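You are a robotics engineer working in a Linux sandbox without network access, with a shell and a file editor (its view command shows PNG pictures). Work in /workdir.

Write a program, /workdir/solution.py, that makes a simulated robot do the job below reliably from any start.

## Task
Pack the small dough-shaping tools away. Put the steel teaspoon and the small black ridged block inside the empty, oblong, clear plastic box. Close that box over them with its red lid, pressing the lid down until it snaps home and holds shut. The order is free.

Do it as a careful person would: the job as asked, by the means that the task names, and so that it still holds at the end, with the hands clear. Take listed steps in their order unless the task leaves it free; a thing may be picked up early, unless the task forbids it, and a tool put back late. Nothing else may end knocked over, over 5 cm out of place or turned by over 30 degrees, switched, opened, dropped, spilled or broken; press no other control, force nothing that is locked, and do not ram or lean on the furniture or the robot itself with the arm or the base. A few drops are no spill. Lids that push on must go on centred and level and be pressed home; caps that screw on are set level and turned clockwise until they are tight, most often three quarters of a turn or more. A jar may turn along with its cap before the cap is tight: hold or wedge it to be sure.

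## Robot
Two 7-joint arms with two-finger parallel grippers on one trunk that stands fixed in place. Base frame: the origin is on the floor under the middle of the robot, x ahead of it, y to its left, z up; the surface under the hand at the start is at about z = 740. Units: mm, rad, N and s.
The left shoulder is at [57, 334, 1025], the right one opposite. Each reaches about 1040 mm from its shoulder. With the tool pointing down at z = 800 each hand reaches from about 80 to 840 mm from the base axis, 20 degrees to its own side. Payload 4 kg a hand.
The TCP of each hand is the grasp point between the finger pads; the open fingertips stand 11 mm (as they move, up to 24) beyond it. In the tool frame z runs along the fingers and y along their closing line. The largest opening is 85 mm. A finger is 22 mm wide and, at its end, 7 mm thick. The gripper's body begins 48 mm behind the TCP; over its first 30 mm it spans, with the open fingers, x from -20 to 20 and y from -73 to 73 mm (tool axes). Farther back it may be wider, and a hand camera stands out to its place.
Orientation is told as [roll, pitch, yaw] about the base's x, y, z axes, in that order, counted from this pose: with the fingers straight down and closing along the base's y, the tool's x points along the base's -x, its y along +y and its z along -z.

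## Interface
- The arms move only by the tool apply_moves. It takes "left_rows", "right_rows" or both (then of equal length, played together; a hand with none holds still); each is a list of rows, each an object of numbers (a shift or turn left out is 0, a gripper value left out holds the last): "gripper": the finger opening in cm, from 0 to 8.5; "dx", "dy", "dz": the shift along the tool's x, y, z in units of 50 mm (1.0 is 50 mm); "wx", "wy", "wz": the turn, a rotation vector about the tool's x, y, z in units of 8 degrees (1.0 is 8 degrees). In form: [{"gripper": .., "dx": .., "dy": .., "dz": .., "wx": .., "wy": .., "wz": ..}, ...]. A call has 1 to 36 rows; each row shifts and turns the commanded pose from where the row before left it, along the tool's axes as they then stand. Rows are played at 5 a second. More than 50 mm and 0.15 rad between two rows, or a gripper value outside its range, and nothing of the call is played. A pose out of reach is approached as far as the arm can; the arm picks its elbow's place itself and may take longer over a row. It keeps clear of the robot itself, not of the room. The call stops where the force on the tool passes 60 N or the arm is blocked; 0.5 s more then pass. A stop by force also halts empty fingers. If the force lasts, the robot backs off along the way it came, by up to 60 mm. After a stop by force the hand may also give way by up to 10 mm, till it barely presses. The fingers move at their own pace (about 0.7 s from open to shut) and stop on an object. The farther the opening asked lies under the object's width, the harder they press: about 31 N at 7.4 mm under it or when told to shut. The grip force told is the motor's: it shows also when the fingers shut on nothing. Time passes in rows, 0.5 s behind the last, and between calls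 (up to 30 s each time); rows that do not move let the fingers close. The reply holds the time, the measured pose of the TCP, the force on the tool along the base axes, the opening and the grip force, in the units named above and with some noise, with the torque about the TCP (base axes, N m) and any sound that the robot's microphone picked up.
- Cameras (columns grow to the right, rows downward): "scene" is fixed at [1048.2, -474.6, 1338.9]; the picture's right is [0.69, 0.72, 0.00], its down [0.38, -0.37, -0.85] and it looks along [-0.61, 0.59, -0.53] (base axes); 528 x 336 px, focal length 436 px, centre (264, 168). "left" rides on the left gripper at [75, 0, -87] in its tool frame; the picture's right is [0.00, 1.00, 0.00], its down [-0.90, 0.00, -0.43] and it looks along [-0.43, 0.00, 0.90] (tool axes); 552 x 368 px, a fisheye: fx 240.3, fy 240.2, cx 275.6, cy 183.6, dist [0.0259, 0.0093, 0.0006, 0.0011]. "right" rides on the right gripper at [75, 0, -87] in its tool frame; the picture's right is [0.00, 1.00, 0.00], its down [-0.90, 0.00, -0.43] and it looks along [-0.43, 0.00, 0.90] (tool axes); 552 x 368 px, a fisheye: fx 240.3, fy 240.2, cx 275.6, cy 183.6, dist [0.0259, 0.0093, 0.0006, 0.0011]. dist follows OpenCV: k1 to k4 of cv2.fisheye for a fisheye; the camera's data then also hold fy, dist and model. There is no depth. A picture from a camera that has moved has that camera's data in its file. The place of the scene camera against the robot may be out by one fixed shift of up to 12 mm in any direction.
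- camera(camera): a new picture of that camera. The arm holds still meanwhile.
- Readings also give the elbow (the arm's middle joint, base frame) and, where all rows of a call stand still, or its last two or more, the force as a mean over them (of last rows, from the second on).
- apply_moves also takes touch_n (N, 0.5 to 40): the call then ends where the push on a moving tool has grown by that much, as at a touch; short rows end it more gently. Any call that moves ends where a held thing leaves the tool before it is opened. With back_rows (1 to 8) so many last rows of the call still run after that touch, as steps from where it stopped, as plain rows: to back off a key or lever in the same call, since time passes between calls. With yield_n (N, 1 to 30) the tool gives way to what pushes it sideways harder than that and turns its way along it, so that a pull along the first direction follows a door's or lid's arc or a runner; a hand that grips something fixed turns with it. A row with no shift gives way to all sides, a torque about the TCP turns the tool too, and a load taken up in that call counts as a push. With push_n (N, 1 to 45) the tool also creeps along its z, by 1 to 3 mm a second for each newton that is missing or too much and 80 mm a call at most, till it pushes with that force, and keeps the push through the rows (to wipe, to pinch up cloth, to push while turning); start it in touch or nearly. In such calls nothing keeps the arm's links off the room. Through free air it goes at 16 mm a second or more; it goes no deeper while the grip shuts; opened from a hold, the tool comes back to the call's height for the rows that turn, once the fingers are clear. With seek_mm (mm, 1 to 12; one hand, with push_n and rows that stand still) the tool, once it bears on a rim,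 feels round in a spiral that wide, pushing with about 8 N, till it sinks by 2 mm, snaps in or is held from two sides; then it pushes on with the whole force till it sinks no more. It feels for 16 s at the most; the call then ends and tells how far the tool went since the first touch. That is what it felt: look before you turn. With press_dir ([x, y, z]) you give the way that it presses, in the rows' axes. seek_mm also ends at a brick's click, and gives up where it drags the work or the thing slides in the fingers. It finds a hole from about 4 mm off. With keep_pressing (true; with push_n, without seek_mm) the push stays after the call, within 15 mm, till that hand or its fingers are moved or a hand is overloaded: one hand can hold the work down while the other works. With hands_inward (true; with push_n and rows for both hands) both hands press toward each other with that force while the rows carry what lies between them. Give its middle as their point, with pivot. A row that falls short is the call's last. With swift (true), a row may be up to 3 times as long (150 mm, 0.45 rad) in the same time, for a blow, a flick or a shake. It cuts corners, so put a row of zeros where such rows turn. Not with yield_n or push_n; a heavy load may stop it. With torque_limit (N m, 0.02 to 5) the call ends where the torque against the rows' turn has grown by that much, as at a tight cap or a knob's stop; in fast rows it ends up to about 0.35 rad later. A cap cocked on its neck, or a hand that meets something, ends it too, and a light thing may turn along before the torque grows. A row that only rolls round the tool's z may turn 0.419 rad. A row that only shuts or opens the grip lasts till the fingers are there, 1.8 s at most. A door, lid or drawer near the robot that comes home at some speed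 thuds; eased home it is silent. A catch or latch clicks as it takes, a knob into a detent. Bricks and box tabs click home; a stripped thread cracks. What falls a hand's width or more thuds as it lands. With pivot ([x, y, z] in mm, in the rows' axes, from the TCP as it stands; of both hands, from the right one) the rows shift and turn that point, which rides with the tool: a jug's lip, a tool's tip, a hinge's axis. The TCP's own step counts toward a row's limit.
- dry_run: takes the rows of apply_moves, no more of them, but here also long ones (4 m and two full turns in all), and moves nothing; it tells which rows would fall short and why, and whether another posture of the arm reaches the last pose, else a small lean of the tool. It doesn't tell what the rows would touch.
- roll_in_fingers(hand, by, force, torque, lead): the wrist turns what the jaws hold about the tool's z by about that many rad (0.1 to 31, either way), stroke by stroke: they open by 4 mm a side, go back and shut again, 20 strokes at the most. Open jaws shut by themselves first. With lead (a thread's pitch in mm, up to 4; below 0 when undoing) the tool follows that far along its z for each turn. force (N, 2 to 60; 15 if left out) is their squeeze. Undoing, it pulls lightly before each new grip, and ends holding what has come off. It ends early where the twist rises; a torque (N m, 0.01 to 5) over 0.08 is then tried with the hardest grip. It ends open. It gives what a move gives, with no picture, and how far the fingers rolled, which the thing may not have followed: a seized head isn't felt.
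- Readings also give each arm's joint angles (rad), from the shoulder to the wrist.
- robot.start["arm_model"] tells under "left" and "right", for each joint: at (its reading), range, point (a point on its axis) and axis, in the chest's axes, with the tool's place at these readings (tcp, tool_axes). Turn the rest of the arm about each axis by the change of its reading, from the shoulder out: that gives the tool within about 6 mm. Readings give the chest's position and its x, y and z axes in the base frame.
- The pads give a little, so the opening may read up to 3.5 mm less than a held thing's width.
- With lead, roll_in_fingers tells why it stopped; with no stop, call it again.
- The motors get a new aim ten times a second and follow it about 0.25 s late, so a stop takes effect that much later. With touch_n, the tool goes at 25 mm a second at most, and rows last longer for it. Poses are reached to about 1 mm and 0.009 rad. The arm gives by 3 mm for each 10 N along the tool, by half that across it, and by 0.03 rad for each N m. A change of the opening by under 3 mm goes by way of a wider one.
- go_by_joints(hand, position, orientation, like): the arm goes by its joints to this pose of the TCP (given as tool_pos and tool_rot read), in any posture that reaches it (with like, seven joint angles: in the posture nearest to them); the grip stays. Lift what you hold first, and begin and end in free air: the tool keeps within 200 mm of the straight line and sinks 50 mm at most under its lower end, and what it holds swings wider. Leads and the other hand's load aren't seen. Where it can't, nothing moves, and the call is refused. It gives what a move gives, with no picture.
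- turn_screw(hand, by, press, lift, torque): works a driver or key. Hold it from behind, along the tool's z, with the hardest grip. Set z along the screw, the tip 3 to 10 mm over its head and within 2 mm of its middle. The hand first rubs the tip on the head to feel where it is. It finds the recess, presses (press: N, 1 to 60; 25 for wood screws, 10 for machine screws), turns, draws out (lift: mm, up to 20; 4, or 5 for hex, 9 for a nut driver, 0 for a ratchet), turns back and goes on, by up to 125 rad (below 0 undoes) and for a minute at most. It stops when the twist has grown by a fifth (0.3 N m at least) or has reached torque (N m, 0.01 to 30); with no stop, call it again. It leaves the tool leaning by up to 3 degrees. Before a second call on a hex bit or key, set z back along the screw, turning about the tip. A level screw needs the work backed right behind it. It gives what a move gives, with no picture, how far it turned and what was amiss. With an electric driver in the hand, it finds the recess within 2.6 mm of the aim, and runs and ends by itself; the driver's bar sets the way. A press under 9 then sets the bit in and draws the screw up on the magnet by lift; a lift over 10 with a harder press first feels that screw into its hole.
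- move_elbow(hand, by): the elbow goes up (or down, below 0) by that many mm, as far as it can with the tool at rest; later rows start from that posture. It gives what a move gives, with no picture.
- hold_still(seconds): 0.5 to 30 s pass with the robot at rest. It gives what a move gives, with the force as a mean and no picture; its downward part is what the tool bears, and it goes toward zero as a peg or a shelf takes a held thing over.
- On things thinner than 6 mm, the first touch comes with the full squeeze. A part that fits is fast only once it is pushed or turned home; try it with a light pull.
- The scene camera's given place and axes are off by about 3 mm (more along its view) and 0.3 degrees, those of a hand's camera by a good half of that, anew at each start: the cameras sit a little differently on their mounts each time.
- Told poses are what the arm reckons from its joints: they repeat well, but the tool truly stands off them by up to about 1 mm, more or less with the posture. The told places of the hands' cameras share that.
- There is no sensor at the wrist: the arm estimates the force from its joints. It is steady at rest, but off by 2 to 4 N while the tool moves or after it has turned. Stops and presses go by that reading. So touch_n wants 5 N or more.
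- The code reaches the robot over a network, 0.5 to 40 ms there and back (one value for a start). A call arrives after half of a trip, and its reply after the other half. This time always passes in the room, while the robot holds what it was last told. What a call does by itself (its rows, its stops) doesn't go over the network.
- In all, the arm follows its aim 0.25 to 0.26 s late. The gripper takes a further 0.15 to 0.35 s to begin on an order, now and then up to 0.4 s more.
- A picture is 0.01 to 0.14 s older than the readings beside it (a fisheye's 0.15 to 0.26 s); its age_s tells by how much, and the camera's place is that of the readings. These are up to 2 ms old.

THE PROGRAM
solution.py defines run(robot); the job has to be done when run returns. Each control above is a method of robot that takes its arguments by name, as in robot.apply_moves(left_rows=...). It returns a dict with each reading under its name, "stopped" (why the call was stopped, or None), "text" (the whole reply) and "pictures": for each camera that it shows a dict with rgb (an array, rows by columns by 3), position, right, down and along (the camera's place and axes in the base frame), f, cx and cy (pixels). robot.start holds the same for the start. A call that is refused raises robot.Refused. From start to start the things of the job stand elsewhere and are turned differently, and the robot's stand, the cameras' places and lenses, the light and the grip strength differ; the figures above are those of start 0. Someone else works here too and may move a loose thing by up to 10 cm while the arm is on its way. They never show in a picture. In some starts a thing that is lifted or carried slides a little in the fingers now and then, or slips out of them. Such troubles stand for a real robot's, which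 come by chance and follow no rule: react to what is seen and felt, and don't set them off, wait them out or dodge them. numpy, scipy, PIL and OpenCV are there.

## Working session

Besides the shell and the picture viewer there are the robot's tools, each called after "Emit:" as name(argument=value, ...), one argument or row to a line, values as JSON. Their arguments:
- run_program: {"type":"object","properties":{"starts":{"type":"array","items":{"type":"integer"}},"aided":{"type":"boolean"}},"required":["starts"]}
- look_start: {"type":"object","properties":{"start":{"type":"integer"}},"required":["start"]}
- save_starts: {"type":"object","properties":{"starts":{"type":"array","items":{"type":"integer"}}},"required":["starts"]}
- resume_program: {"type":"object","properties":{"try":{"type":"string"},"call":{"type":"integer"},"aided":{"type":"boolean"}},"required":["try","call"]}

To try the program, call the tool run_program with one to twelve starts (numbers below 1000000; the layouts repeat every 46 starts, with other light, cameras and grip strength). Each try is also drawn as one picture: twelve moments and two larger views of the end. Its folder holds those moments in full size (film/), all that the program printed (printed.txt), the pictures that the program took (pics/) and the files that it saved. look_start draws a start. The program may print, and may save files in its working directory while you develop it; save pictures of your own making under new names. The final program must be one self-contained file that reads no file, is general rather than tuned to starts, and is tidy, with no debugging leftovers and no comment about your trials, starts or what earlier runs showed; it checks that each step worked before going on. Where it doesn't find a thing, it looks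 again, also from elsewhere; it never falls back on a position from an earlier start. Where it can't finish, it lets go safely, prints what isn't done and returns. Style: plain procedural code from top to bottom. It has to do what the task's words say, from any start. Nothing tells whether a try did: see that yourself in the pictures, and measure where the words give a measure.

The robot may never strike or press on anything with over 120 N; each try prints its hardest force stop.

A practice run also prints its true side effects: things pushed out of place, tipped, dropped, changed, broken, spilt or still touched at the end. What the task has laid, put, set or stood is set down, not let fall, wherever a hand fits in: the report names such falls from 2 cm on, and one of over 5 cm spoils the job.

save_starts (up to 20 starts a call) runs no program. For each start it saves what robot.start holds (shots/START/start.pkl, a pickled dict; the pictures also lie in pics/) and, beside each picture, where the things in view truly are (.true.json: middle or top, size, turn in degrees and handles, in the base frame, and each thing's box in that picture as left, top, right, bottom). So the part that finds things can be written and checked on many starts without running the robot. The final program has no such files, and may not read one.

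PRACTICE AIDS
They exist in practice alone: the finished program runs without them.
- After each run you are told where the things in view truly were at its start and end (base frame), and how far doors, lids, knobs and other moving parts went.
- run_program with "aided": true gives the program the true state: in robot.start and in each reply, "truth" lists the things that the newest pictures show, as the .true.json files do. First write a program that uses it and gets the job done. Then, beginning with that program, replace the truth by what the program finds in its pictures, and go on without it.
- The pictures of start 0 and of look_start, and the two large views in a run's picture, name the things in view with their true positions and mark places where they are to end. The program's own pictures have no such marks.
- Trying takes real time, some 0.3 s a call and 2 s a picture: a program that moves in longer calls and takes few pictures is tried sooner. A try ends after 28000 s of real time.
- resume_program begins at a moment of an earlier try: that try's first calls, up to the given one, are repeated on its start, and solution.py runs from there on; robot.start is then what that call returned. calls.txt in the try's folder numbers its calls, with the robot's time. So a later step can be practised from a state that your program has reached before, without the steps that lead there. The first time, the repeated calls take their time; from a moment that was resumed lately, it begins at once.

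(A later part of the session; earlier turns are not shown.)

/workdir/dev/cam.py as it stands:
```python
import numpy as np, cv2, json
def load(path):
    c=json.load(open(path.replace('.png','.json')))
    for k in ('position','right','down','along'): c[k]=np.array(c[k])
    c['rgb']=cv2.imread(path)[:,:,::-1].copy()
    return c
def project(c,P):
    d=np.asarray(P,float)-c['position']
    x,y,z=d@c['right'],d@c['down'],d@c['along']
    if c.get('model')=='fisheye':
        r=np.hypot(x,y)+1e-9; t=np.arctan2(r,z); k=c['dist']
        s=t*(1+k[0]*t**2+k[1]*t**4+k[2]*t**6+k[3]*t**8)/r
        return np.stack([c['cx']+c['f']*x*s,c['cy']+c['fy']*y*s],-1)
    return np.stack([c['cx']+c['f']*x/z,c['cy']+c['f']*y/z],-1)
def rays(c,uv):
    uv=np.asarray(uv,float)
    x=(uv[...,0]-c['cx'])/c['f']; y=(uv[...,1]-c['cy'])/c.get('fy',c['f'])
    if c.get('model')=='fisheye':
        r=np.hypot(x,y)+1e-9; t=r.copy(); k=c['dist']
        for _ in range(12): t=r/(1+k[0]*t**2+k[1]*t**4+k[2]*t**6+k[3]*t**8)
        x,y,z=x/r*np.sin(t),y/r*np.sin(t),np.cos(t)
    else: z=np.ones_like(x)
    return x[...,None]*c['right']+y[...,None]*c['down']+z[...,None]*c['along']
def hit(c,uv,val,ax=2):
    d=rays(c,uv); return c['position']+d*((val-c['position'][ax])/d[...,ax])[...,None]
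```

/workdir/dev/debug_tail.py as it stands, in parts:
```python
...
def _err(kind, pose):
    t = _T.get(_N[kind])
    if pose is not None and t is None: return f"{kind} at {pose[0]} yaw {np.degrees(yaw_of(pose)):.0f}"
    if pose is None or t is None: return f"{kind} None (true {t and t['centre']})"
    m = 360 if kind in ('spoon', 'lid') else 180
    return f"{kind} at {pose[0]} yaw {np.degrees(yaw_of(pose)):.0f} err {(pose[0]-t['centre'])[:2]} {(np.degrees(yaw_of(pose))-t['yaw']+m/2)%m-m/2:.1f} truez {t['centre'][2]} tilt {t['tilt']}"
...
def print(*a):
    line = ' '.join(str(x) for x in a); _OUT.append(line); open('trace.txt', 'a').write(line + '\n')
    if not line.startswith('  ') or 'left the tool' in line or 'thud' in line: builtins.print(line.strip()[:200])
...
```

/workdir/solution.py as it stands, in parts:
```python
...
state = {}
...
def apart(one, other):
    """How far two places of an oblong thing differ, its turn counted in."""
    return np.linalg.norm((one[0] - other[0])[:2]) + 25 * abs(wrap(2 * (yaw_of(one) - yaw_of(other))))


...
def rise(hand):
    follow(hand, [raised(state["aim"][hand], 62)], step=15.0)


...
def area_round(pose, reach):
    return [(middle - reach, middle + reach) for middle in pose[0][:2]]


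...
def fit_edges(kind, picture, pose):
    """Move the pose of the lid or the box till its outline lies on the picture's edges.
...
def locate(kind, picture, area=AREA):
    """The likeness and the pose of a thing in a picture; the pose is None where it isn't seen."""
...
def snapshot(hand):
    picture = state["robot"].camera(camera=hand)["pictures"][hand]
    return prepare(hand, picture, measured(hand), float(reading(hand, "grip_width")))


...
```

```bash
cd /workdir; cp -r parts parts_bak_058; cat parts/d_vision.py; cat build.sh; cat dev/resume.sh; ls dev
```

```text
# ---------------------------------------------------------------- pictures

def project(picture, points):
    """Pixels (column, row) of base-frame points in a fisheye picture."""
    offset = points - picture["position"]
    x, y, z = (offset @ np.array(picture[axis]) for axis in ("right", "down", "along"))
    radius = np.hypot(x, y) + 1e-9
    angle = np.arctan2(radius, z)
    scale = angle * np.polyval([*picture["dist"][::-1], 1.0], angle ** 2) / radius
    return np.stack([picture["cx"] + picture["f"] * x * scale,
                     picture["cy"] + picture["fy"] * y * scale], -1).astype(np.float32)


def cover(picture, blocks, pose):
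    """Strike out the pixels on which blocks, given in the frame of a pose, fall."""
    for low, high in blocks:
        pixels = project(picture, pose[0] + block_points(low, high, 10) @ pose[1].T)
        hull = cv2.convexHull(pixels.astype(np.int32))
        cv2.fillConvexPoly(picture["clear"], hull, 0)
        cv2.polylines(picture["clear"], [hull], True, 0, 8)


def prepare(hand, picture, pose, opening):
    """Add to a hand's picture its table colours and its clear part: in the lens circle, off the gripper."""
    picture = dict(picture, position=pose[0] + pose[1] @ CAMERA_AT,
                   clear=np.zeros(picture["rgb"].shape[:2], np.uint8))
    cv2.circle(picture["clear"], (int(picture["cx"]), int(picture["cy"])), int(1.09 * picture["f"]), 1, -1)
    cover(picture, gripper_blocks(opening)[:-1], pose)
    picture["wood"], picture["mat"] = table_colours(hand, picture)
    return picture


def colours_at(picture, points):
    """The log colours at a grid of points, and where they are valid."""
    pixels = project(picture, points)
    colours = cv2.remap(np.log(picture["rgb"].astype(np.float32) + 4), pixels, None, cv2.INTER_LINEAR)
    return colours, cv2.remap(picture["clear"], pixels, None, cv2.INTER_NEAREST) > 0


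def area_round(pose, reach):
    return [(middle - reach, middle + reach) for middle in pose[0][:2]]


def plan_view(picture, height, area=AREA, cell=2.0):
    """The picture laid flat at a height. Rows run along x."""
    x, y = np.meshgrid(np.arange(*area[0], cell), np.arange(*area[1], cell), indexing="ij")
    return colours_at(picture, np.stack([x, y, np.full_like(x, height)], -1))


def table_colours(hand, picture):
    """The log colour of the bare wood, and how much lighter the white mat is.

    A camera's exposure varies but its tint does not, so the wood is known by its tint in the first, wide view.
    """
    colours, valid = plan_view(picture, TABLE, cell=4.0)
    samples = cv2.blur(colours, (3, 3))[30:-20][valid[30:-20]]
    red, light, blue = samples.T
    tints = samples - light[:, None]
    if hand not in state["tint"]:
        state["tint"][hand] = np.median(tints[(red - blue > 0.1) & (red - light < 0.5) & (light < np.log(150))], axis=0)
    unlike = np.linalg.norm(tints - state["tint"][hand], axis=1)
    brown = unlike < unlike.min() + 0.1
    wood = np.median(light[brown]) + np.median(tints[brown], axis=0)
    white = (light > wood[1] + 0.8) & (red - blue < 0.25)
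    return wood, np.percentile(light[white], 60) - wood[1] if white.sum() > 300 else 1.1


def ramp(values, low, high):
    return np.clip((values - low) / (high - low), 0, 1).astype(np.float32)


def disc(diameter, cell):
    return cv2.getStructuringElement(cv2.MORPH_ELLIPSE, (2 * int(diameter / cell / 2) + 1,) * 2)


def redness(colours):
    """For colours divided by the wood's: about 0 on wood, grey and white, and about 1 on the lid, even in glare."""
    return (colours @ [1.0, -1.6, 0.6]).astype(np.float32)


def layers(picture, height, area=AREA, cell=2.0):
    """Plan views, each from 0 to 1, of what the picture shows at a height."""
    colours, valid = plan_view(picture, height, area, cell)
    red, light, blue = np.moveaxis(colours - picture["wood"], -1, 0).astype(np.float32)
    grey = ramp(cv2.GaussianBlur(blue - red, None, 1.2 / cell), 0.08, 0.25)
    reds = ramp(redness(np.exp(colours - picture["wood"])), 0.2, 0.4)
    wood = (1 - grey) * ramp(cv2.GaussianBlur(red - light, None, 1.2 / cell), 0.22, 0.1) * ramp(light, 0.8, 0.5)
    level = np.maximum(cv2.morphologyEx(light, cv2.MORPH_CLOSE, disc(30, cell)), picture["mat"] - 0.12)
    mat = grey * ramp(light - level, -0.3, -0.08)
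    white = cv2.morphologyEx(cv2.morphologyEx(mat, cv2.MORPH_OPEN, disc(10, cell)), cv2.MORPH_CLOSE, disc(16, cell))
    white = cv2.dilate(white, disc(8, cell))
    border = white * cv2.dilate(wood, disc(8, cell))
    thing = np.clip(1 - wood - mat * white - border, 0, 1)
    ridge = cv2.morphologyEx(cv2.GaussianBlur(light, None, 1.0 / cell), cv2.MORPH_TOPHAT, disc(12, cell))
    pale = ramp(light - picture["mat"], -0.35, -0.2)
    greenness = cv2.GaussianBlur(2 * light - red - blue, None, 6 / cell)
    olive, green = ramp(greenness, 0.02, 0.06), ramp(greenness, 0.05, 0.09)
    found = dict(seen=np.ones_like(light), red=reds, thing=thing, pale=pale,
                 steel=np.minimum(thing, grey) * (1 - reds) * (1 - green), wood=wood * (1 - olive),
                 grey=grey * (1 - olive), rim=(1 - pale) * grey * ramp(ridge, 0.02, 0.1))
    found = {name: (layer * valid).astype(np.float32) for name, layer in found.items()}
    return dict(found, corner=np.array([area[0][0], area[1][0]]), cell=cell)


# ---------------------------------------------------------------- finding things

def outline(length, width, radius, count=48):
    """Points evenly spread round a rounded oblong, and its outward normals there."""
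    angles = np.concatenate([np.linspace(q, q + 1, 12) for q in range(4)] + [[4]]) * np.pi / 2
    normals = np.c_[np.cos(angles), np.sin(angles)]
    corners = np.r_[np.repeat([[1, 1], [-1, 1], [-1, -1], [1, -1]], 12, axis=0), [[1, 1]]]
    points = corners * [length / 2 - radius, width / 2 - radius] + radius * normals
    along = np.r_[0, np.cumsum(np.linalg.norm(np.diff(points, axis=0), axis=1))]
    even = (np.arange(count) + 0.5) * along[-1] / count
    return [np.c_[np.interp(even, along, v[:, 0]), np.interp(even, along, v[:, 1])] for v in (points, normals)]


def lattice(length, width, columns, rows, middle=0.0):
    return np.array(list(itertools.product(np.linspace(-length / 2, length / 2, columns) + middle,
                                           np.linspace(-width / 2, width / 2, rows))))


def under(view, layer, places, points):
    """A layer's values under a shape's points, for each place (x, y, yaw) of that shape."""
    x, y, yaw = np.asarray(places, np.float32).T[:, :, None]
    u, v = points.astype(np.float32).T
    rows = (x - view["corner"][0] + u * np.cos(yaw) - v * np.sin(yaw)) / view["cell"]
    columns = (y - view["corner"][1] + u * np.sin(yaw) + v * np.cos(yaw)) / view["cell"]
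    return cv2.remap(view[layer], columns.astype(np.float32), rows.astype(np.float32), cv2.INTER_LINEAR)


def likeness(kind, view, places):
    """How well a kind of thing fits each place: about 1 at best."""
    def at(layer, points):
        return under(view, layer, places, points)

    def mean(layer, points):
        return at(layer, points).mean(1)

    def crowded(layer, points):
        return mean(layer, points) + 1 - mean("seen", points)

    def overrun(*ends):
        return np.max([mean("thing", lattice(8, 6, 2, 3, end)) for end in ends], axis=0)

    if kind == "block":
        flat = mean("steel", lattice(52, 20, 7, 3)) - 1.5 * crowded("thing", outline(74, 42, 8, 24)[0])
        on_its_side = mean("steel", lattice(58, 9, 7, 2)) ** 2 - crowded("thing", outline(80, 32, 8, 24)[0])
        return np.maximum(flat, 0.97 * on_its_side - 0.3 * overrun(-44, 44))
    if kind == "spoon":
        bowl = mean("steel", outline(34, 18, 9, 10)[0] + [48, 0])
        handle = np.minimum(mean("steel", lattice(30, 0, 5, 1, -48)), mean("steel", lattice(35, 0, 5, 1, -3)))
        around = np.r_[lattice(85, 26, 6, 2, -30), lattice(75, 44, 4, 2, -30), lattice(24, 44, 3, 2, 48)]
        return (0.7 * np.sqrt(bowl * np.minimum(1, 1.6 * handle)) + 0.3 * handle * bowl
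                - 1.5 * crowded("thing", around) - 0.3 * overrun(-82, 86))
    if kind == "lid":
        return (mean("red", outline(160, 88, 18, 32)[0]) * mean("red", lattice(110, 40, 4, 2))
                - crowded("red", outline(182, 110, 28, 32)[0]))
    # The clear box shows as a grey patch with a light rim over the wood, and hardly at all over the mat.
    rim, normals = outline(158, 86, 21, 40)
    inside = lattice(130, 60, 5, 3)
    ring = at("rim", rim) * at("grey", rim - 7 * normals)
    framed = (ring * at("wood", rim + 7 * normals)).mean(1)
    return ((ring.mean(1) + framed) / (0.6 + 1.4 * np.maximum(mean("seen", rim) - mean("pale", rim), 0.3))
            * (1 - mean("seen", inside) + mean("grey", inside)) ** 2
            * ramp(framed, 0.0, 0.2) * ramp(mean("seen", rim), 0.3, 0.75))


def blank_the_known(view, picture, height):
    """Take the floor, the box and the lid out of a plan view, so that a tool right beside them shows.

    Slender steel stays over the floor, as the spoon's handle may stand out beyond the table.
    """
    cells = np.moveaxis(np.indices(view["seen"].shape), 0, -1) * view["cell"] + view["corner"]
    points = np.dstack([cells, np.full(view["seen"].shape, height)])
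    sights = (picture["position"] - points) / (picture["position"][2] - height)
    floor = points[..., 0] < near_edge() + 4
    view["thing"][floor] = 0.0
    view["steel"][floor] = cv2.morphologyEx(view["steel"], cv2.MORPH_TOPHAT, disc(18, view["cell"]))[floor]
    for kind in {"box", "lid"} & set(state["things"]):
        for level in np.linspace(0, TOP[kind] - height, 4):
            taper = 0.14 * (RIM - height - level) if kind == "box" else 0.0
            known = gap(kind, state["things"][kind], points + sights * level) < 4 - taper
            view["thing"][known] = view["steel"][known] = 0.0


def search(kind, picture, area, height):
    """The best likeness of a thing in a picture, and its place (x, y, yaw)."""
    layer, core, least, full_turn = {"block": ("steel", 10, 0.7, np.pi), "spoon": ("steel", 3, 0.3, 2 * np.pi),
                                     "lid": ("red", 50, 0.7, np.pi), "box": ("grey", 70, 0.65, np.pi)}[kind]
    view = layers(picture, height, area)
    if kind in TOOLS and state["things"]:
        blank_the_known(view, picture, height)
    share, seen = (cv2.blur(view[name], (1 + core // 2,) * 2) for name in (layer, "seen"))
    likely = share > least * np.maximum(seen, 0.4)
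    spots = (np.argwhere(likely[::2, ::2]) * 2 * view["cell"] + view["corner"])[:30000]
    if not len(spots):
        return 0.0, None
    yaws = np.arange(0, full_turn, np.radians(5))
    scores = np.array([likeness(kind, view, np.c_[spots, np.full(len(spots), yaw)]) for yaw in yaws])
    best_yaws, best_spots = np.unravel_index(np.argsort(-scores, axis=None)[:12], scores.shape)
    steps = np.array(list(itertools.product(range(-3, 4), repeat=3))) * [1, 1, 0.02]
    places = np.concatenate([place + steps for place in np.c_[spots[best_spots], yaws[best_yaws]]])
    best = places[np.argmax(likeness(kind, view, places))]
    scores = likeness(kind, view, best + steps)
    weights = np.exp((scores - scores.max()) / 0.02)
    return float(scores.max()), best + weights @ steps / weights.sum()


def fit_edges(kind, picture, pose):
    """Move the pose of the lid or the box till its outline lies on the picture's edges.

    Returns the pose and the share of the outline that was found there.
    """
    top, bottom, contrast, tilt_cost = {"lid": (5.0, -8.5, 0.08, 10.0), "box": (0.0, -2.0, 0.04, 1e4)}[kind]
    points, normals = (np.c_[v, np.zeros(96)] for v in outline(*SHAPE[kind], 96))
    colours = (picture["rgb"] + 4.0) / np.exp(picture["wood"])
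    signal = redness(colours) if kind == "lid" else colours[..., 1].astype(np.float32)
    costs = np.array([0.1, 0.1, 0.1 if kind == "lid" else 1.0, tilt_cost, tilt_cost, 1.0])
    centre, axes = pose
    for span in (9, 9, 5, 3, 3):
        eye = (picture["position"] - centre) @ axes
        facing = np.sum((eye - points) * normals, axis=1)
        edge = points + np.outer(np.where(facing > 0, bottom, top), UP)
        across = normals - np.outer(facing / (eye[2] - edge[:, 2]), UP)
        levers = np.c_[across, np.cross(edge, across)]
        offsets = np.arange(-span - 1, span + 1.1, 0.25)
        pixels = project(picture, centre + (edge[:, None] + offsets[:, None] * normals[:, None]) @ axes.T)
        profiles = cv2.remap(signal, pixels, None, cv2.INTER_CUBIC)
        slopes = -4 * ndimage.gaussian_filter1d(profiles, 3, axis=1, order=1)[:, 4:-4]
        found = offsets[4:-4][slopes.argmax(1)]
        good = cv2.remap(picture["clear"], pixels, None, cv2.INTER_NEAREST).all(1) & (slopes.max(1) > contrast)
        if good.sum() < 20:
            return pose, 0.0
        step = optimize.least_squares(lambda s: np.r_[levers[good] @ s - found[good], s * costs],
                                      np.zeros(6), loss="cauchy", f_scale=span / 6, x_scale="jac").x
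        centre, axes = centre + axes @ step[:3], axes @ turn(step[3:])
    return (centre, axes), float(np.mean(good * np.exp(-(levers @ step - found) ** 2)))


def locate(kind, picture, area=AREA):
    """The likeness and the pose of a thing in a picture; the pose is None where it isn't seen."""
    heights = [HEIGHT[kind]] + ([RIM] if kind == "lid" else [])
    above = 4.0 if kind == "lid" else 0.0
    score, place, height = max((search(kind, picture, area, h + above) + (h,) for h in heights),
                               key=lambda found: found[0])
    if score < LEAST_LIKENESS[kind]:
        return score, None
    pose = np.r_[place[:2], height], turn(UP * place[2])
    if kind in ("lid", "box"):
        pose, share = fit_edges(kind, picture, pose)
        if share < 0.25:
            return score, None
    if kind == "box":
        pose = np.r_[pose[0][:2], RIM], turn(UP * yaw_of(pose))
    if kind == "lid":
        # The lid's x runs from the tab to the far end; on the table the tab props its own end up.
        height = height if pose[1][2, 2] > 0.965 else HEIGHT[kind]
        lying = height < RIM or "lid" not in state["things"]
        if pose[1][:, 0] @ (UP if lying else -state["things"]["lid"][1][:, 0]) > 0:
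            pose = pose[0], pose[1] @ turn(UP * np.pi)
        pose = np.r_[pose[0][:2], height], turn(UP * yaw_of(pose)) @ turn([0, 0.055 * (height < RIM), 0])
    return score, pose


def shows_in_box(kind, picture):
    """Does a tool stand out anywhere on the floor of the box?

    The spoon's bowl is streaked. The block has a sharp outline, and is darker or bluer than the floor.
    """
    box = state["things"]["box"]
    colours, valid = plan_view(picture, FLOOR + 12, area_round(box, 130), 1.0)
    red, light, blue = np.moveaxis(cv2.GaussianBlur(colours, None, 0.7), -1, 0)
    if kind == "block":
        spots, yaws = lattice(80, 44, 21, 12), np.arange(0, np.pi, 0.13)
        inside, around = lattice(52, 20, 9, 4), outline(72, 40, 8, 32)[0]
    else:
        spots, yaws = lattice(24, 40, 9, 11), np.add.outer([0, np.pi], np.linspace(-0.3, 0.3, 7)).ravel()
        inside, around = lattice(32, 18, 7, 4, 48), outline(58, 42, 20, 32)[0] + [48, 0]
    places = [[*centre, yaw_of(box) + yaw] for centre in box[0][:2] + spots @ box[1][:2, :2].T for yaw in yaws]

    def level(signal, points, percent):
        view = dict(signal=(signal * valid).astype(np.float32), corner=box[0][:2] - 130, cell=1.0)
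        return np.percentile(under(view, "signal", places, points), percent, axis=1)

    def contrast(signal):
        return np.maximum(0, level(signal, inside, 25) - level(signal, around, 55))

    if kind == "spoon":
        streaks = cv2.dilate(cv2.morphologyEx(light, cv2.MORPH_BLACKHAT, disc(7, 1.0)), disc(9, 1.0))
        return contrast(streaks).max() > 0.07
    tint = cv2.GaussianBlur(blue - red - 0.15 * np.minimum(light, np.median(light[70:190, 70:190])), None, 2)
    edges = cv2.morphologyEx(cv2.morphologyEx(light, cv2.MORPH_OPEN, disc(6, 1.0)), cv2.MORPH_GRADIENT, disc(6, 1.0))
    sharpness = level(edges, outline(*SHAPE["block"], 40)[0], 12)
    return np.max(sharpness + 0.4 * contrast(-light) + 1.5 * contrast(tint)) > 0.11


def rim_band():
    """Rings of points just inside the box's rim, the outermost first."""
    centre, axes = state["things"]["box"]
    points, normals = outline(*SHAPE["box"], 220)
    return centre + (points - np.arange(5, 17)[:, None, None] * normals) @ axes[:, :2].T


def rim_breaks(picture):
    """All round the box: how plainly something lies across the even band inside its rim."""
    colours, valid = colours_at(picture, rim_band())
    odd = colours - ndimage.median_filter(colours, (1, 45, 1), mode="wrap")
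    odd = (np.abs(odd.mean(-1)) + 2 * np.abs(odd[..., 0] - odd[..., 2])) * valid
    across = ndimage.maximum_filter1d(odd, 5, mode="wrap").min(0)
    return ndimage.maximum_filter1d(across, 5, mode="wrap")
#!/bin/bash
# ./build.sh | ./build.sh debug | ./build.sh debug "['drop lid near']" SEED
cd /workdir; cat parts/*.py > solution.py
[ "$1" = debug ] && cat dev/debug_tail.py >> solution.py
[ -n "$2" ] && sed "s/os_faults = FAULTLIST/$2/; s/+ SEED/+ ${3:-0}/" dev/faults.py >> solution.py
python -c "import ast;ast.parse(open('/workdir/solution.py').read())" && wc -l solution.py
#!/bin/bash
# dev/resume.sh "['block']" ["python line"] : debug build for resume_program, with these tools packed
cd /workdir; ./build.sh debug
cat >> solution.py <<PY

_stock0 = take_stock
def take_stock():
    if not state['things']:
        state['packed'] = list($1); state['opening'] = dict.fromkeys(HANDS); $2
    return _stock0()
PY
base.py
c_inbox.py
cam.py
collect.py
data.py
debug_tail.py
edit.py
ends.py
evalset.py
faults.py
inside.py
layouts.py
m1.png
m2.png
mont.py
ov.py
raw.py
resume.sh
show.py
show_box.py
show_c.py
show_crop.py
show_find.py
show_in.py
show_layers.py
show_n.py
show_rim.py
slips.py
t_box.py
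t_boxloc.py
t_edge.py
t_false.py
t_fit.py
t_green.py
t_hand.py
t_in.py
t_inbox.py
t_lid.py
t_loc.py
t_over.py
t_plan.py
t_rim.py
t_rim2.py
t_search.py
t_survey.py
t_tool.py
z.py
```

```bash
cd /workdir && cat dev/debug*.py 2>/dev/null | head -120; cat dev/faults.py; grep -l "carry_box" runs/05[1-5]_*/trace.txt 2>/dev/null | tr '\n' ' '
```

```text
# ================================================================ DEBUG WRAPPER
import json, time, pickle
np.set_printoptions(precision=1, suppress=True, linewidth=200)
_N = {'block': 'small ridged block', 'spoon': 'teaspoon', 'lid': 'lid', 'box': 'food box'}
_T = {}; _LOG = []
def _truth(r):
    for t in r.get('truth') or []:
        if 'centre' in t: _T[t['name']] = t
def _err(kind, pose):
    t = _T.get(_N[kind])
    if pose is not None and t is None: return f"{kind} at {pose[0]} yaw {np.degrees(yaw_of(pose)):.0f}"
    if pose is None or t is None: return f"{kind} None (true {t and t['centre']})"
    m = 360 if kind in ('spoon', 'lid') else 180
    return f"{kind} at {pose[0]} yaw {np.degrees(yaw_of(pose)):.0f} err {(pose[0]-t['centre'])[:2]} {(np.degrees(yaw_of(pose))-t['yaw']+m/2)%m-m/2:.1f} truez {t['centre'][2]} tilt {t['tilt']}"
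class _R:
    def __init__(s, r): s.r = r; s.start = r.start; s.Refused = r.Refused; s.n = 0; _truth(r.start)
    def __getattr__(s, name):
        f = getattr(s.r, name)
        def g(**kw):
            s.n += 1
            r = f(**kw); _truth(r)
            heard = [l for l in r['text'].split('\n') if 'heard' in l or 'sound' in l]
            h = 'left' if 'left_rows' in kw else 'right'
            if r.get('stopped') or heard: print(f"      #{s.n} t={r.get('clock')} {h} stop={str(r['stopped']).replace('the force on the tool changed by as much as was asked','TOUCH').split(';')[0][11:90]} {heard} F={r[h+'_contact_force']} w={r[h+'_grip_width']}")
            if name == 'camera':
                h = kw['camera']
                _LOG.append(dict(n=s.n, hand=h, truth=dict(_T), pos=list(reading(h,'tool_pos')), rot=list(reading(h,'tool_rot')), width=float(reading(h,'grip_width')), held=state['held'] and [state['held']['kind'], state['held']['in hand'][0].tolist(), state['held']['in hand'][1].tolist()], things={k: [v[0].tolist(), v[1].tolist()] for k, v in state['things'].items()}))
                json.dump(_LOG, open('log.json', 'w'))
            return r
        return g
def _wrap(name, after):
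    f = globals()[name]
    def g(*a, **k):
        r = f(*a, **k); after(r, *a, **k); return r
    globals()[name] = g
def _p(*a): print(f"  #{state['robot'].n}", *a)
_wrap('survey', lambda r, kinds, *a: [_p('survey', _err(k, state['things'][k])) for k in kinds] + [_p('edge', near_edge())])
_wrap('spot', lambda r, kind, p: _p('spot', _err(kind, r)))
_wrap('measure', lambda r, hand, kind: _p('MEASURE', hand, _err(kind, state['things'][kind])))
_wrap('packing_plan', lambda r, kind: r and _p('plan', kind, r))
_wrap('rearranging_plan', lambda r, kinds: _p('rearrange', kinds, r))
_wrap('lid_in_hand', lambda r, hand: _p('in hand', r[0], np.degrees(Rotation.from_matrix(r[1]@LID_IN_HAND[1].T).as_rotvec()), 'F', reading(hand,'contact_force'), 'dz %.1f'%(measured(hand)[0][2]-state['aim'][hand][0][2]), 'lid z %.1f'%compose(measured(hand),r)[0][2], _err('lid',compose(measured(hand),r))))
_wrap('shift_thing', lambda r, kind, s: _p('shifted', kind, s, 'box shift', state['box shift']))
_wrap('touch', lambda r, kind, s: _p('touch', kind, r[0], 'lean %.0f' % np.degrees(np.arccos(min(1,-r[1][1][2, 2])))))
_wrap('touch_down', lambda r, hand, *a: _p('touch_down', r, 'z %.1f' % measured(hand)[0][2], 'w', reading(hand, 'grip_width')))
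_wrap('grip', lambda r, hand, kind, p: _p('grip', hand, kind, reading(hand, 'grip_width')))
_wrap('shut_box', lambda r: lid_leans() and _p('LEANS'))
_wrap('rim_breaks', lambda r, p: _p('rim breaks %.2f at %d' % (r.max(), r.argmax())))
_wrap('rim_plan', lambda r, c, deep: _p('rim plan', c, deep, r and (r[0], r[1][0])))
_wrap('release', lambda r: _p('released', [measured(h)[0] for h in state['busy']]))
_wrap('shows_in_box', lambda r, kind, p: _p('in box', kind, r))
import builtins
_OUT = []
def print(*a):
    line = ' '.join(str(x) for x in a); _OUT.append(line); open('trace.txt', 'a').write(line + '\n')
    if not line.startswith('  ') or 'left the tool' in line or 'thud' in line: builtins.print(line.strip()[:200])
def _flush(): pass
_run = run
def run(robot):
    t0 = time.process_time()
    _run(_R(robot))
    _flush()
    print('END clock', state['reply'].get('clock'), 'calls', state['robot'].n, 'cpu %.0f' % (time.process_time() - t0))


# ================================================================ FAULT INJECTION (practice only)
_FAULTS = os_faults = FAULTLIST
_rng = None; _F = {}
_run2 = run
def run(robot):
    global _rng
    _rng = np.random.default_rng(int(robot.start['pictures']['scene']['rgb'][::7, ::7].sum()) + SEED)
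    _F.update(name=_FAULTS[_rng.integers(len(_FAULTS))], left=1, u=_rng.random())
    _run2(robot)
def _offset(kind, lo, hi):
    a, d = _rng.uniform(0, 2*np.pi), _rng.uniform(lo, hi)
    v = heading(a) * d; p = state['things'][kind]
    state['things'][kind] = p[0] + v, p[1]
    _F['left'] -= 1; print(f"FAULT #{state['robot'].n} {_F['name']}: {kind} believed off by {v @ p[1]} (own axes)")
_play = play
def play(hand, rows, **o):
    h = state['held']
    if _F['left'] and h and _F['name'].startswith('drop ' + h['kind']) and len(rows) > 1 and measured(hand)[0][2] > 785:
        goal = state['aim'][hand]; now = measured(hand)
        d = [gap('box', state['things']['box'], compose((now[0] + (goal[0]-now[0])*s, goal[1] if s > .5 else now[1]), h['in hand'])[0]) for s in np.linspace(0, 1, len(rows))]
        limit = {'rim': -30 + 45*_F['u'], 'near': -30 + 80*_F['u'], 'far': 60 + 150*_F['u']}[_F['name'].split()[2]]
        hit = [i for i, v in enumerate(d) if v < limit]
        if hit:
            i = max(0, hit[0] - 1); rows = [dict(r) for r in rows]; rows[i]['gripper'] = min(8.5, GRIP[h['kind']][1]/10 + 2.5)
            _F['left'] -= 1; print(f"FAULT #{state['robot'].n} {_F['name']} at gap {d[hit[0]]:.0f}")
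            _play(hand, rows[:i+3], **o); _play(hand, [{}]*3); _play(hand, [{'gripper': 0}])
            state['aim'][hand] = measured(hand)
            return 'the held thing left the tool (injected)'
    return _play(hand, rows, **o)
_hover = hover_over_box
def hover_over_box(hand, kind, pitch, flip):
    pose = _hover(hand, kind, pitch, flip)
    if _F['left'] and _F['name'] == 'box off ' + kind:
        before = state['things']['box'][0]; _offset('box', 25, 100)
        return pose[0] + state['things']['box'][0] - before, pose[1]
    return pose
_past = look_past_lid
def look_past_lid(hand, direction):
    _past(hand, direction)
    if _F['left'] and _F['name'] == 'box off lid': _offset('box', 15, 100)
    if _F['left'] and _F['name'] == 'box nudged lid': _offset('box', 5, 14)
_take_lid = take_lid
def take_lid(hand):
    if _F['left'] and _F['name'] == 'lid off': _offset('lid', 10, 70)
    return _take_lid(hand)
_take = take
def take(hand, kind, pose):
    if _F['left'] and _F['name'] == kind + ' off':
        before = state['things'][kind][0]; _offset(kind, 12, 50); pose = pose[0] + state['things'][kind][0] - before, pose[1]
    return _take(hand, kind, pose)
```

```bash
cd /workdir && for f in runs/0{26,28,30,43,49,51,54,55}_*/trace.txt; do n=$(basename $(dirname $f)); s=${n##*start}; l=$(grep -n "grip .* box" $f | head -1); [ -n "$l" ] && echo "$n layout $((s%46)) $l"; done | sort -k3 -n | awk '{print $1,$3,$5,$7,$9}' | column -c 200; grep -h "" runs/058_start82/printed.txt | head -20
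```

```text
While putting the spoon and the block in the box: the box is not in the grip, which reads 13.6 mm
While putting the spoon and the block in the box: the block is not in the grip, which reads 52.5 mm
While putting the spoon and the block in the box: the left hand stopped short: stopped in row 10 (left hand): the held thing left the tool; the commanded pose is now the measured one
While putting the spoon and the block in the box: the left hand stopped short: stopped in row 7 (left hand): the held thing left the tool; the commanded pose is now the measured onebash: column: command not found
```

```bash
cd /workdir && for f in runs/0{26,28,30,43,49,51,54,55}_*/trace.txt; do n=$(basename $(dirname $f)); s=${n##*start}; l=$(grep "grip .* box" $f | head -1); [ -n "$l" ] && echo "$((s%46)) $n $l"; done | sort -n | awk '{printf "%s:%s(%s,%s,%s) ", $1,$2,$3,$5,$7}'; echo; cat dev/data.py | head -60; cat dev/base.py | head -30
```

```text
2:028_start48(#225,right,7.6) 3:028_start49(#21,left,7.4) 3:043_start95(#21,left,0.0) 3:055_start141(#51,left,7.0) 4:028_start50(#100,left,7.9) 9:026_start9(#22,right,8.1) 9:028_start55(#22,right,7.6) 9:043_start101(#22,right,7.9) 9:055_start147(#22,right,7.9) 10:026_start10(#21,left,7.4) 10:028_start56(#22,left,7.6) 10:043_start102(#39,left,7.6) 10:055_start148(#21,left,7.6) 11:026_start11(#66,right,7.7) 11:030_start57(#108,right,8.2) 11:043_start103(#91,right,7.6) 11:055_start149(#58,right,7.5) 12:030_start58(#159,right,7.8) 12:051_start104(#58,right,7.5) 12:055_start150(#81,right,7.3) 13:026_start13(#60,right,8.0) 13:030_start59(#115,right,8.0) 13:051_start105(#53,right,7.2) 21:028_start67(#87,left,8.0) 25:043_start71(#22,left,0.0) 25:054_start117(#21,left,0.0) 26:043_start72(#75,left,7.5) 26:054_start118(#66,left,7.2) 29:043_start75(#22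,right,0.0) 29:054_start121(#22,right,7.5) 30:049_start30(#71,left,7.3) 30:054_start122(#146,left,7.3) 33:049_start33(#21,left,10.1) 33:051_start79(#21,left,9.2) 33:054_start125(#21,left,10.8) 34:049_start34(#40,right,7.5) 34:051_start80(#63,right,8.0) 34:054_start126(#90,right,7.6) 35:049_start35(#21,left,8.1) 35:051_start81(#22,left,7.6) 35:054_start127(#21,left,7.6) 
import sys,glob,json,os,numpy as np,cv2
sys.path.insert(0,'/workdir/dev')
from cam import load
def lib():
    src=''.join(open(f).read() for f in sorted(glob.glob('/workdir/parts/*.py')))
    open('/tmp/sol_lib.py','w').write(src)
    sys.path.insert(0,'/tmp')
    import importlib, sol_lib
    importlib.reload(sol_lib)
    return sol_lib
def runs():
    return sorted(glob.glob('/workdir/runs/01[234]_start*'),key=lambda p:int(p.split('start')[-1]))
def pics(run):
    log=json.load(open(run+'/log.json'))
    fs=[f for f in sorted(glob.glob(run+'/pics/*.png')) if '/000_' not in f]
    out=[]
    for e,f in zip(log,fs):
        p=load(f); p['file']=f; p['tag']=e['tag']; p['hand']=e['hand']; p['truth']=log[-1]['truth']; p['truth_now']=e['truth']
        p['pose']=(np.array(e['tool'][0]),np.array(e['tool'][1]))
        out.append(p)
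    return out
import numpy as np, cv2, pickle
from scipy.spatial.transform import Rotation as Rot
np.set_printoptions(precision=1, suppress=True, linewidth=200)
R0 = np.diag([-1.0, 1.0, -1.0])
S = {}

def rot(yaw=0.0, pitch=0.0, roll=0.0):
    return Rot.from_euler('xyz', [roll, pitch, yaw]).as_matrix() @ R0

def pose(hand):
    r = S['r']
    a = r[hand + '_tool_rot']
    return np.array(r[hand + '_tool_pos'], float), rot(a[2], a[1], a[0])

def begin(robot):
    S['robot'] = robot; S['r'] = robot.start
    for h in ('left','right'): S[h] = pose(h)

def rows_to(p0, Ra, p1, Rb, step=45.0, turn=0.14, grip=None):
    rv = Rot.from_matrix(Ra.T @ Rb).as_rotvec()
    n = int(max(1, np.ceil(np.linalg.norm(p1 - p0) / step), np.ceil(np.linalg.norm(rv) / turn)))
    rows = []
    for i in range(n):
        Ri = Ra @ Rot.from_rotvec(rv * i / n).as_matrix()
        d = Ri.T @ (p1 - p0) / n / 50
        w = rv / n / np.radians(8)
        row = dict(dx=d[0], dy=d[1], dz=d[2], wx=w[0], wy=w[1], wz=w[2])
        row = {k: float(v) for k, v in row.items()}
        if grip is not None: row['gripper'] = grip / 10
        rows.append(row)
```

```bash
cd /workdir && ./build.sh debug && cat >> solution.py <<'PY'

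class _Done(Exception): pass
_grip0 = grip
def grip(hand, kind, home):
    if kind == 'box':
        picture = snapshot(hand)
        before = state['things']['box']
        print('PINCH lean %.0f' % np.degrees(np.arccos(min(1, -home[1][2, 2]))), 'believed', _err('box', before))
        score, pose = locate('box', picture, area_round(before, 150))
        print('PINCH locate %.2f' % score, _err('box', pose))
        pose, share = fit_edges('box', picture, before)
        print('PINCH fit %.2f' % share, _err('box', pose), 'apart %.1f' % apart(pose, before))
        rise(hand)
        raise _Done()
    return _grip0(hand, kind, home)
_run3 = run
def run(robot):
    try: _run3(robot)
    except _Done: pass
PY
```

```text
1470 solution.py
```

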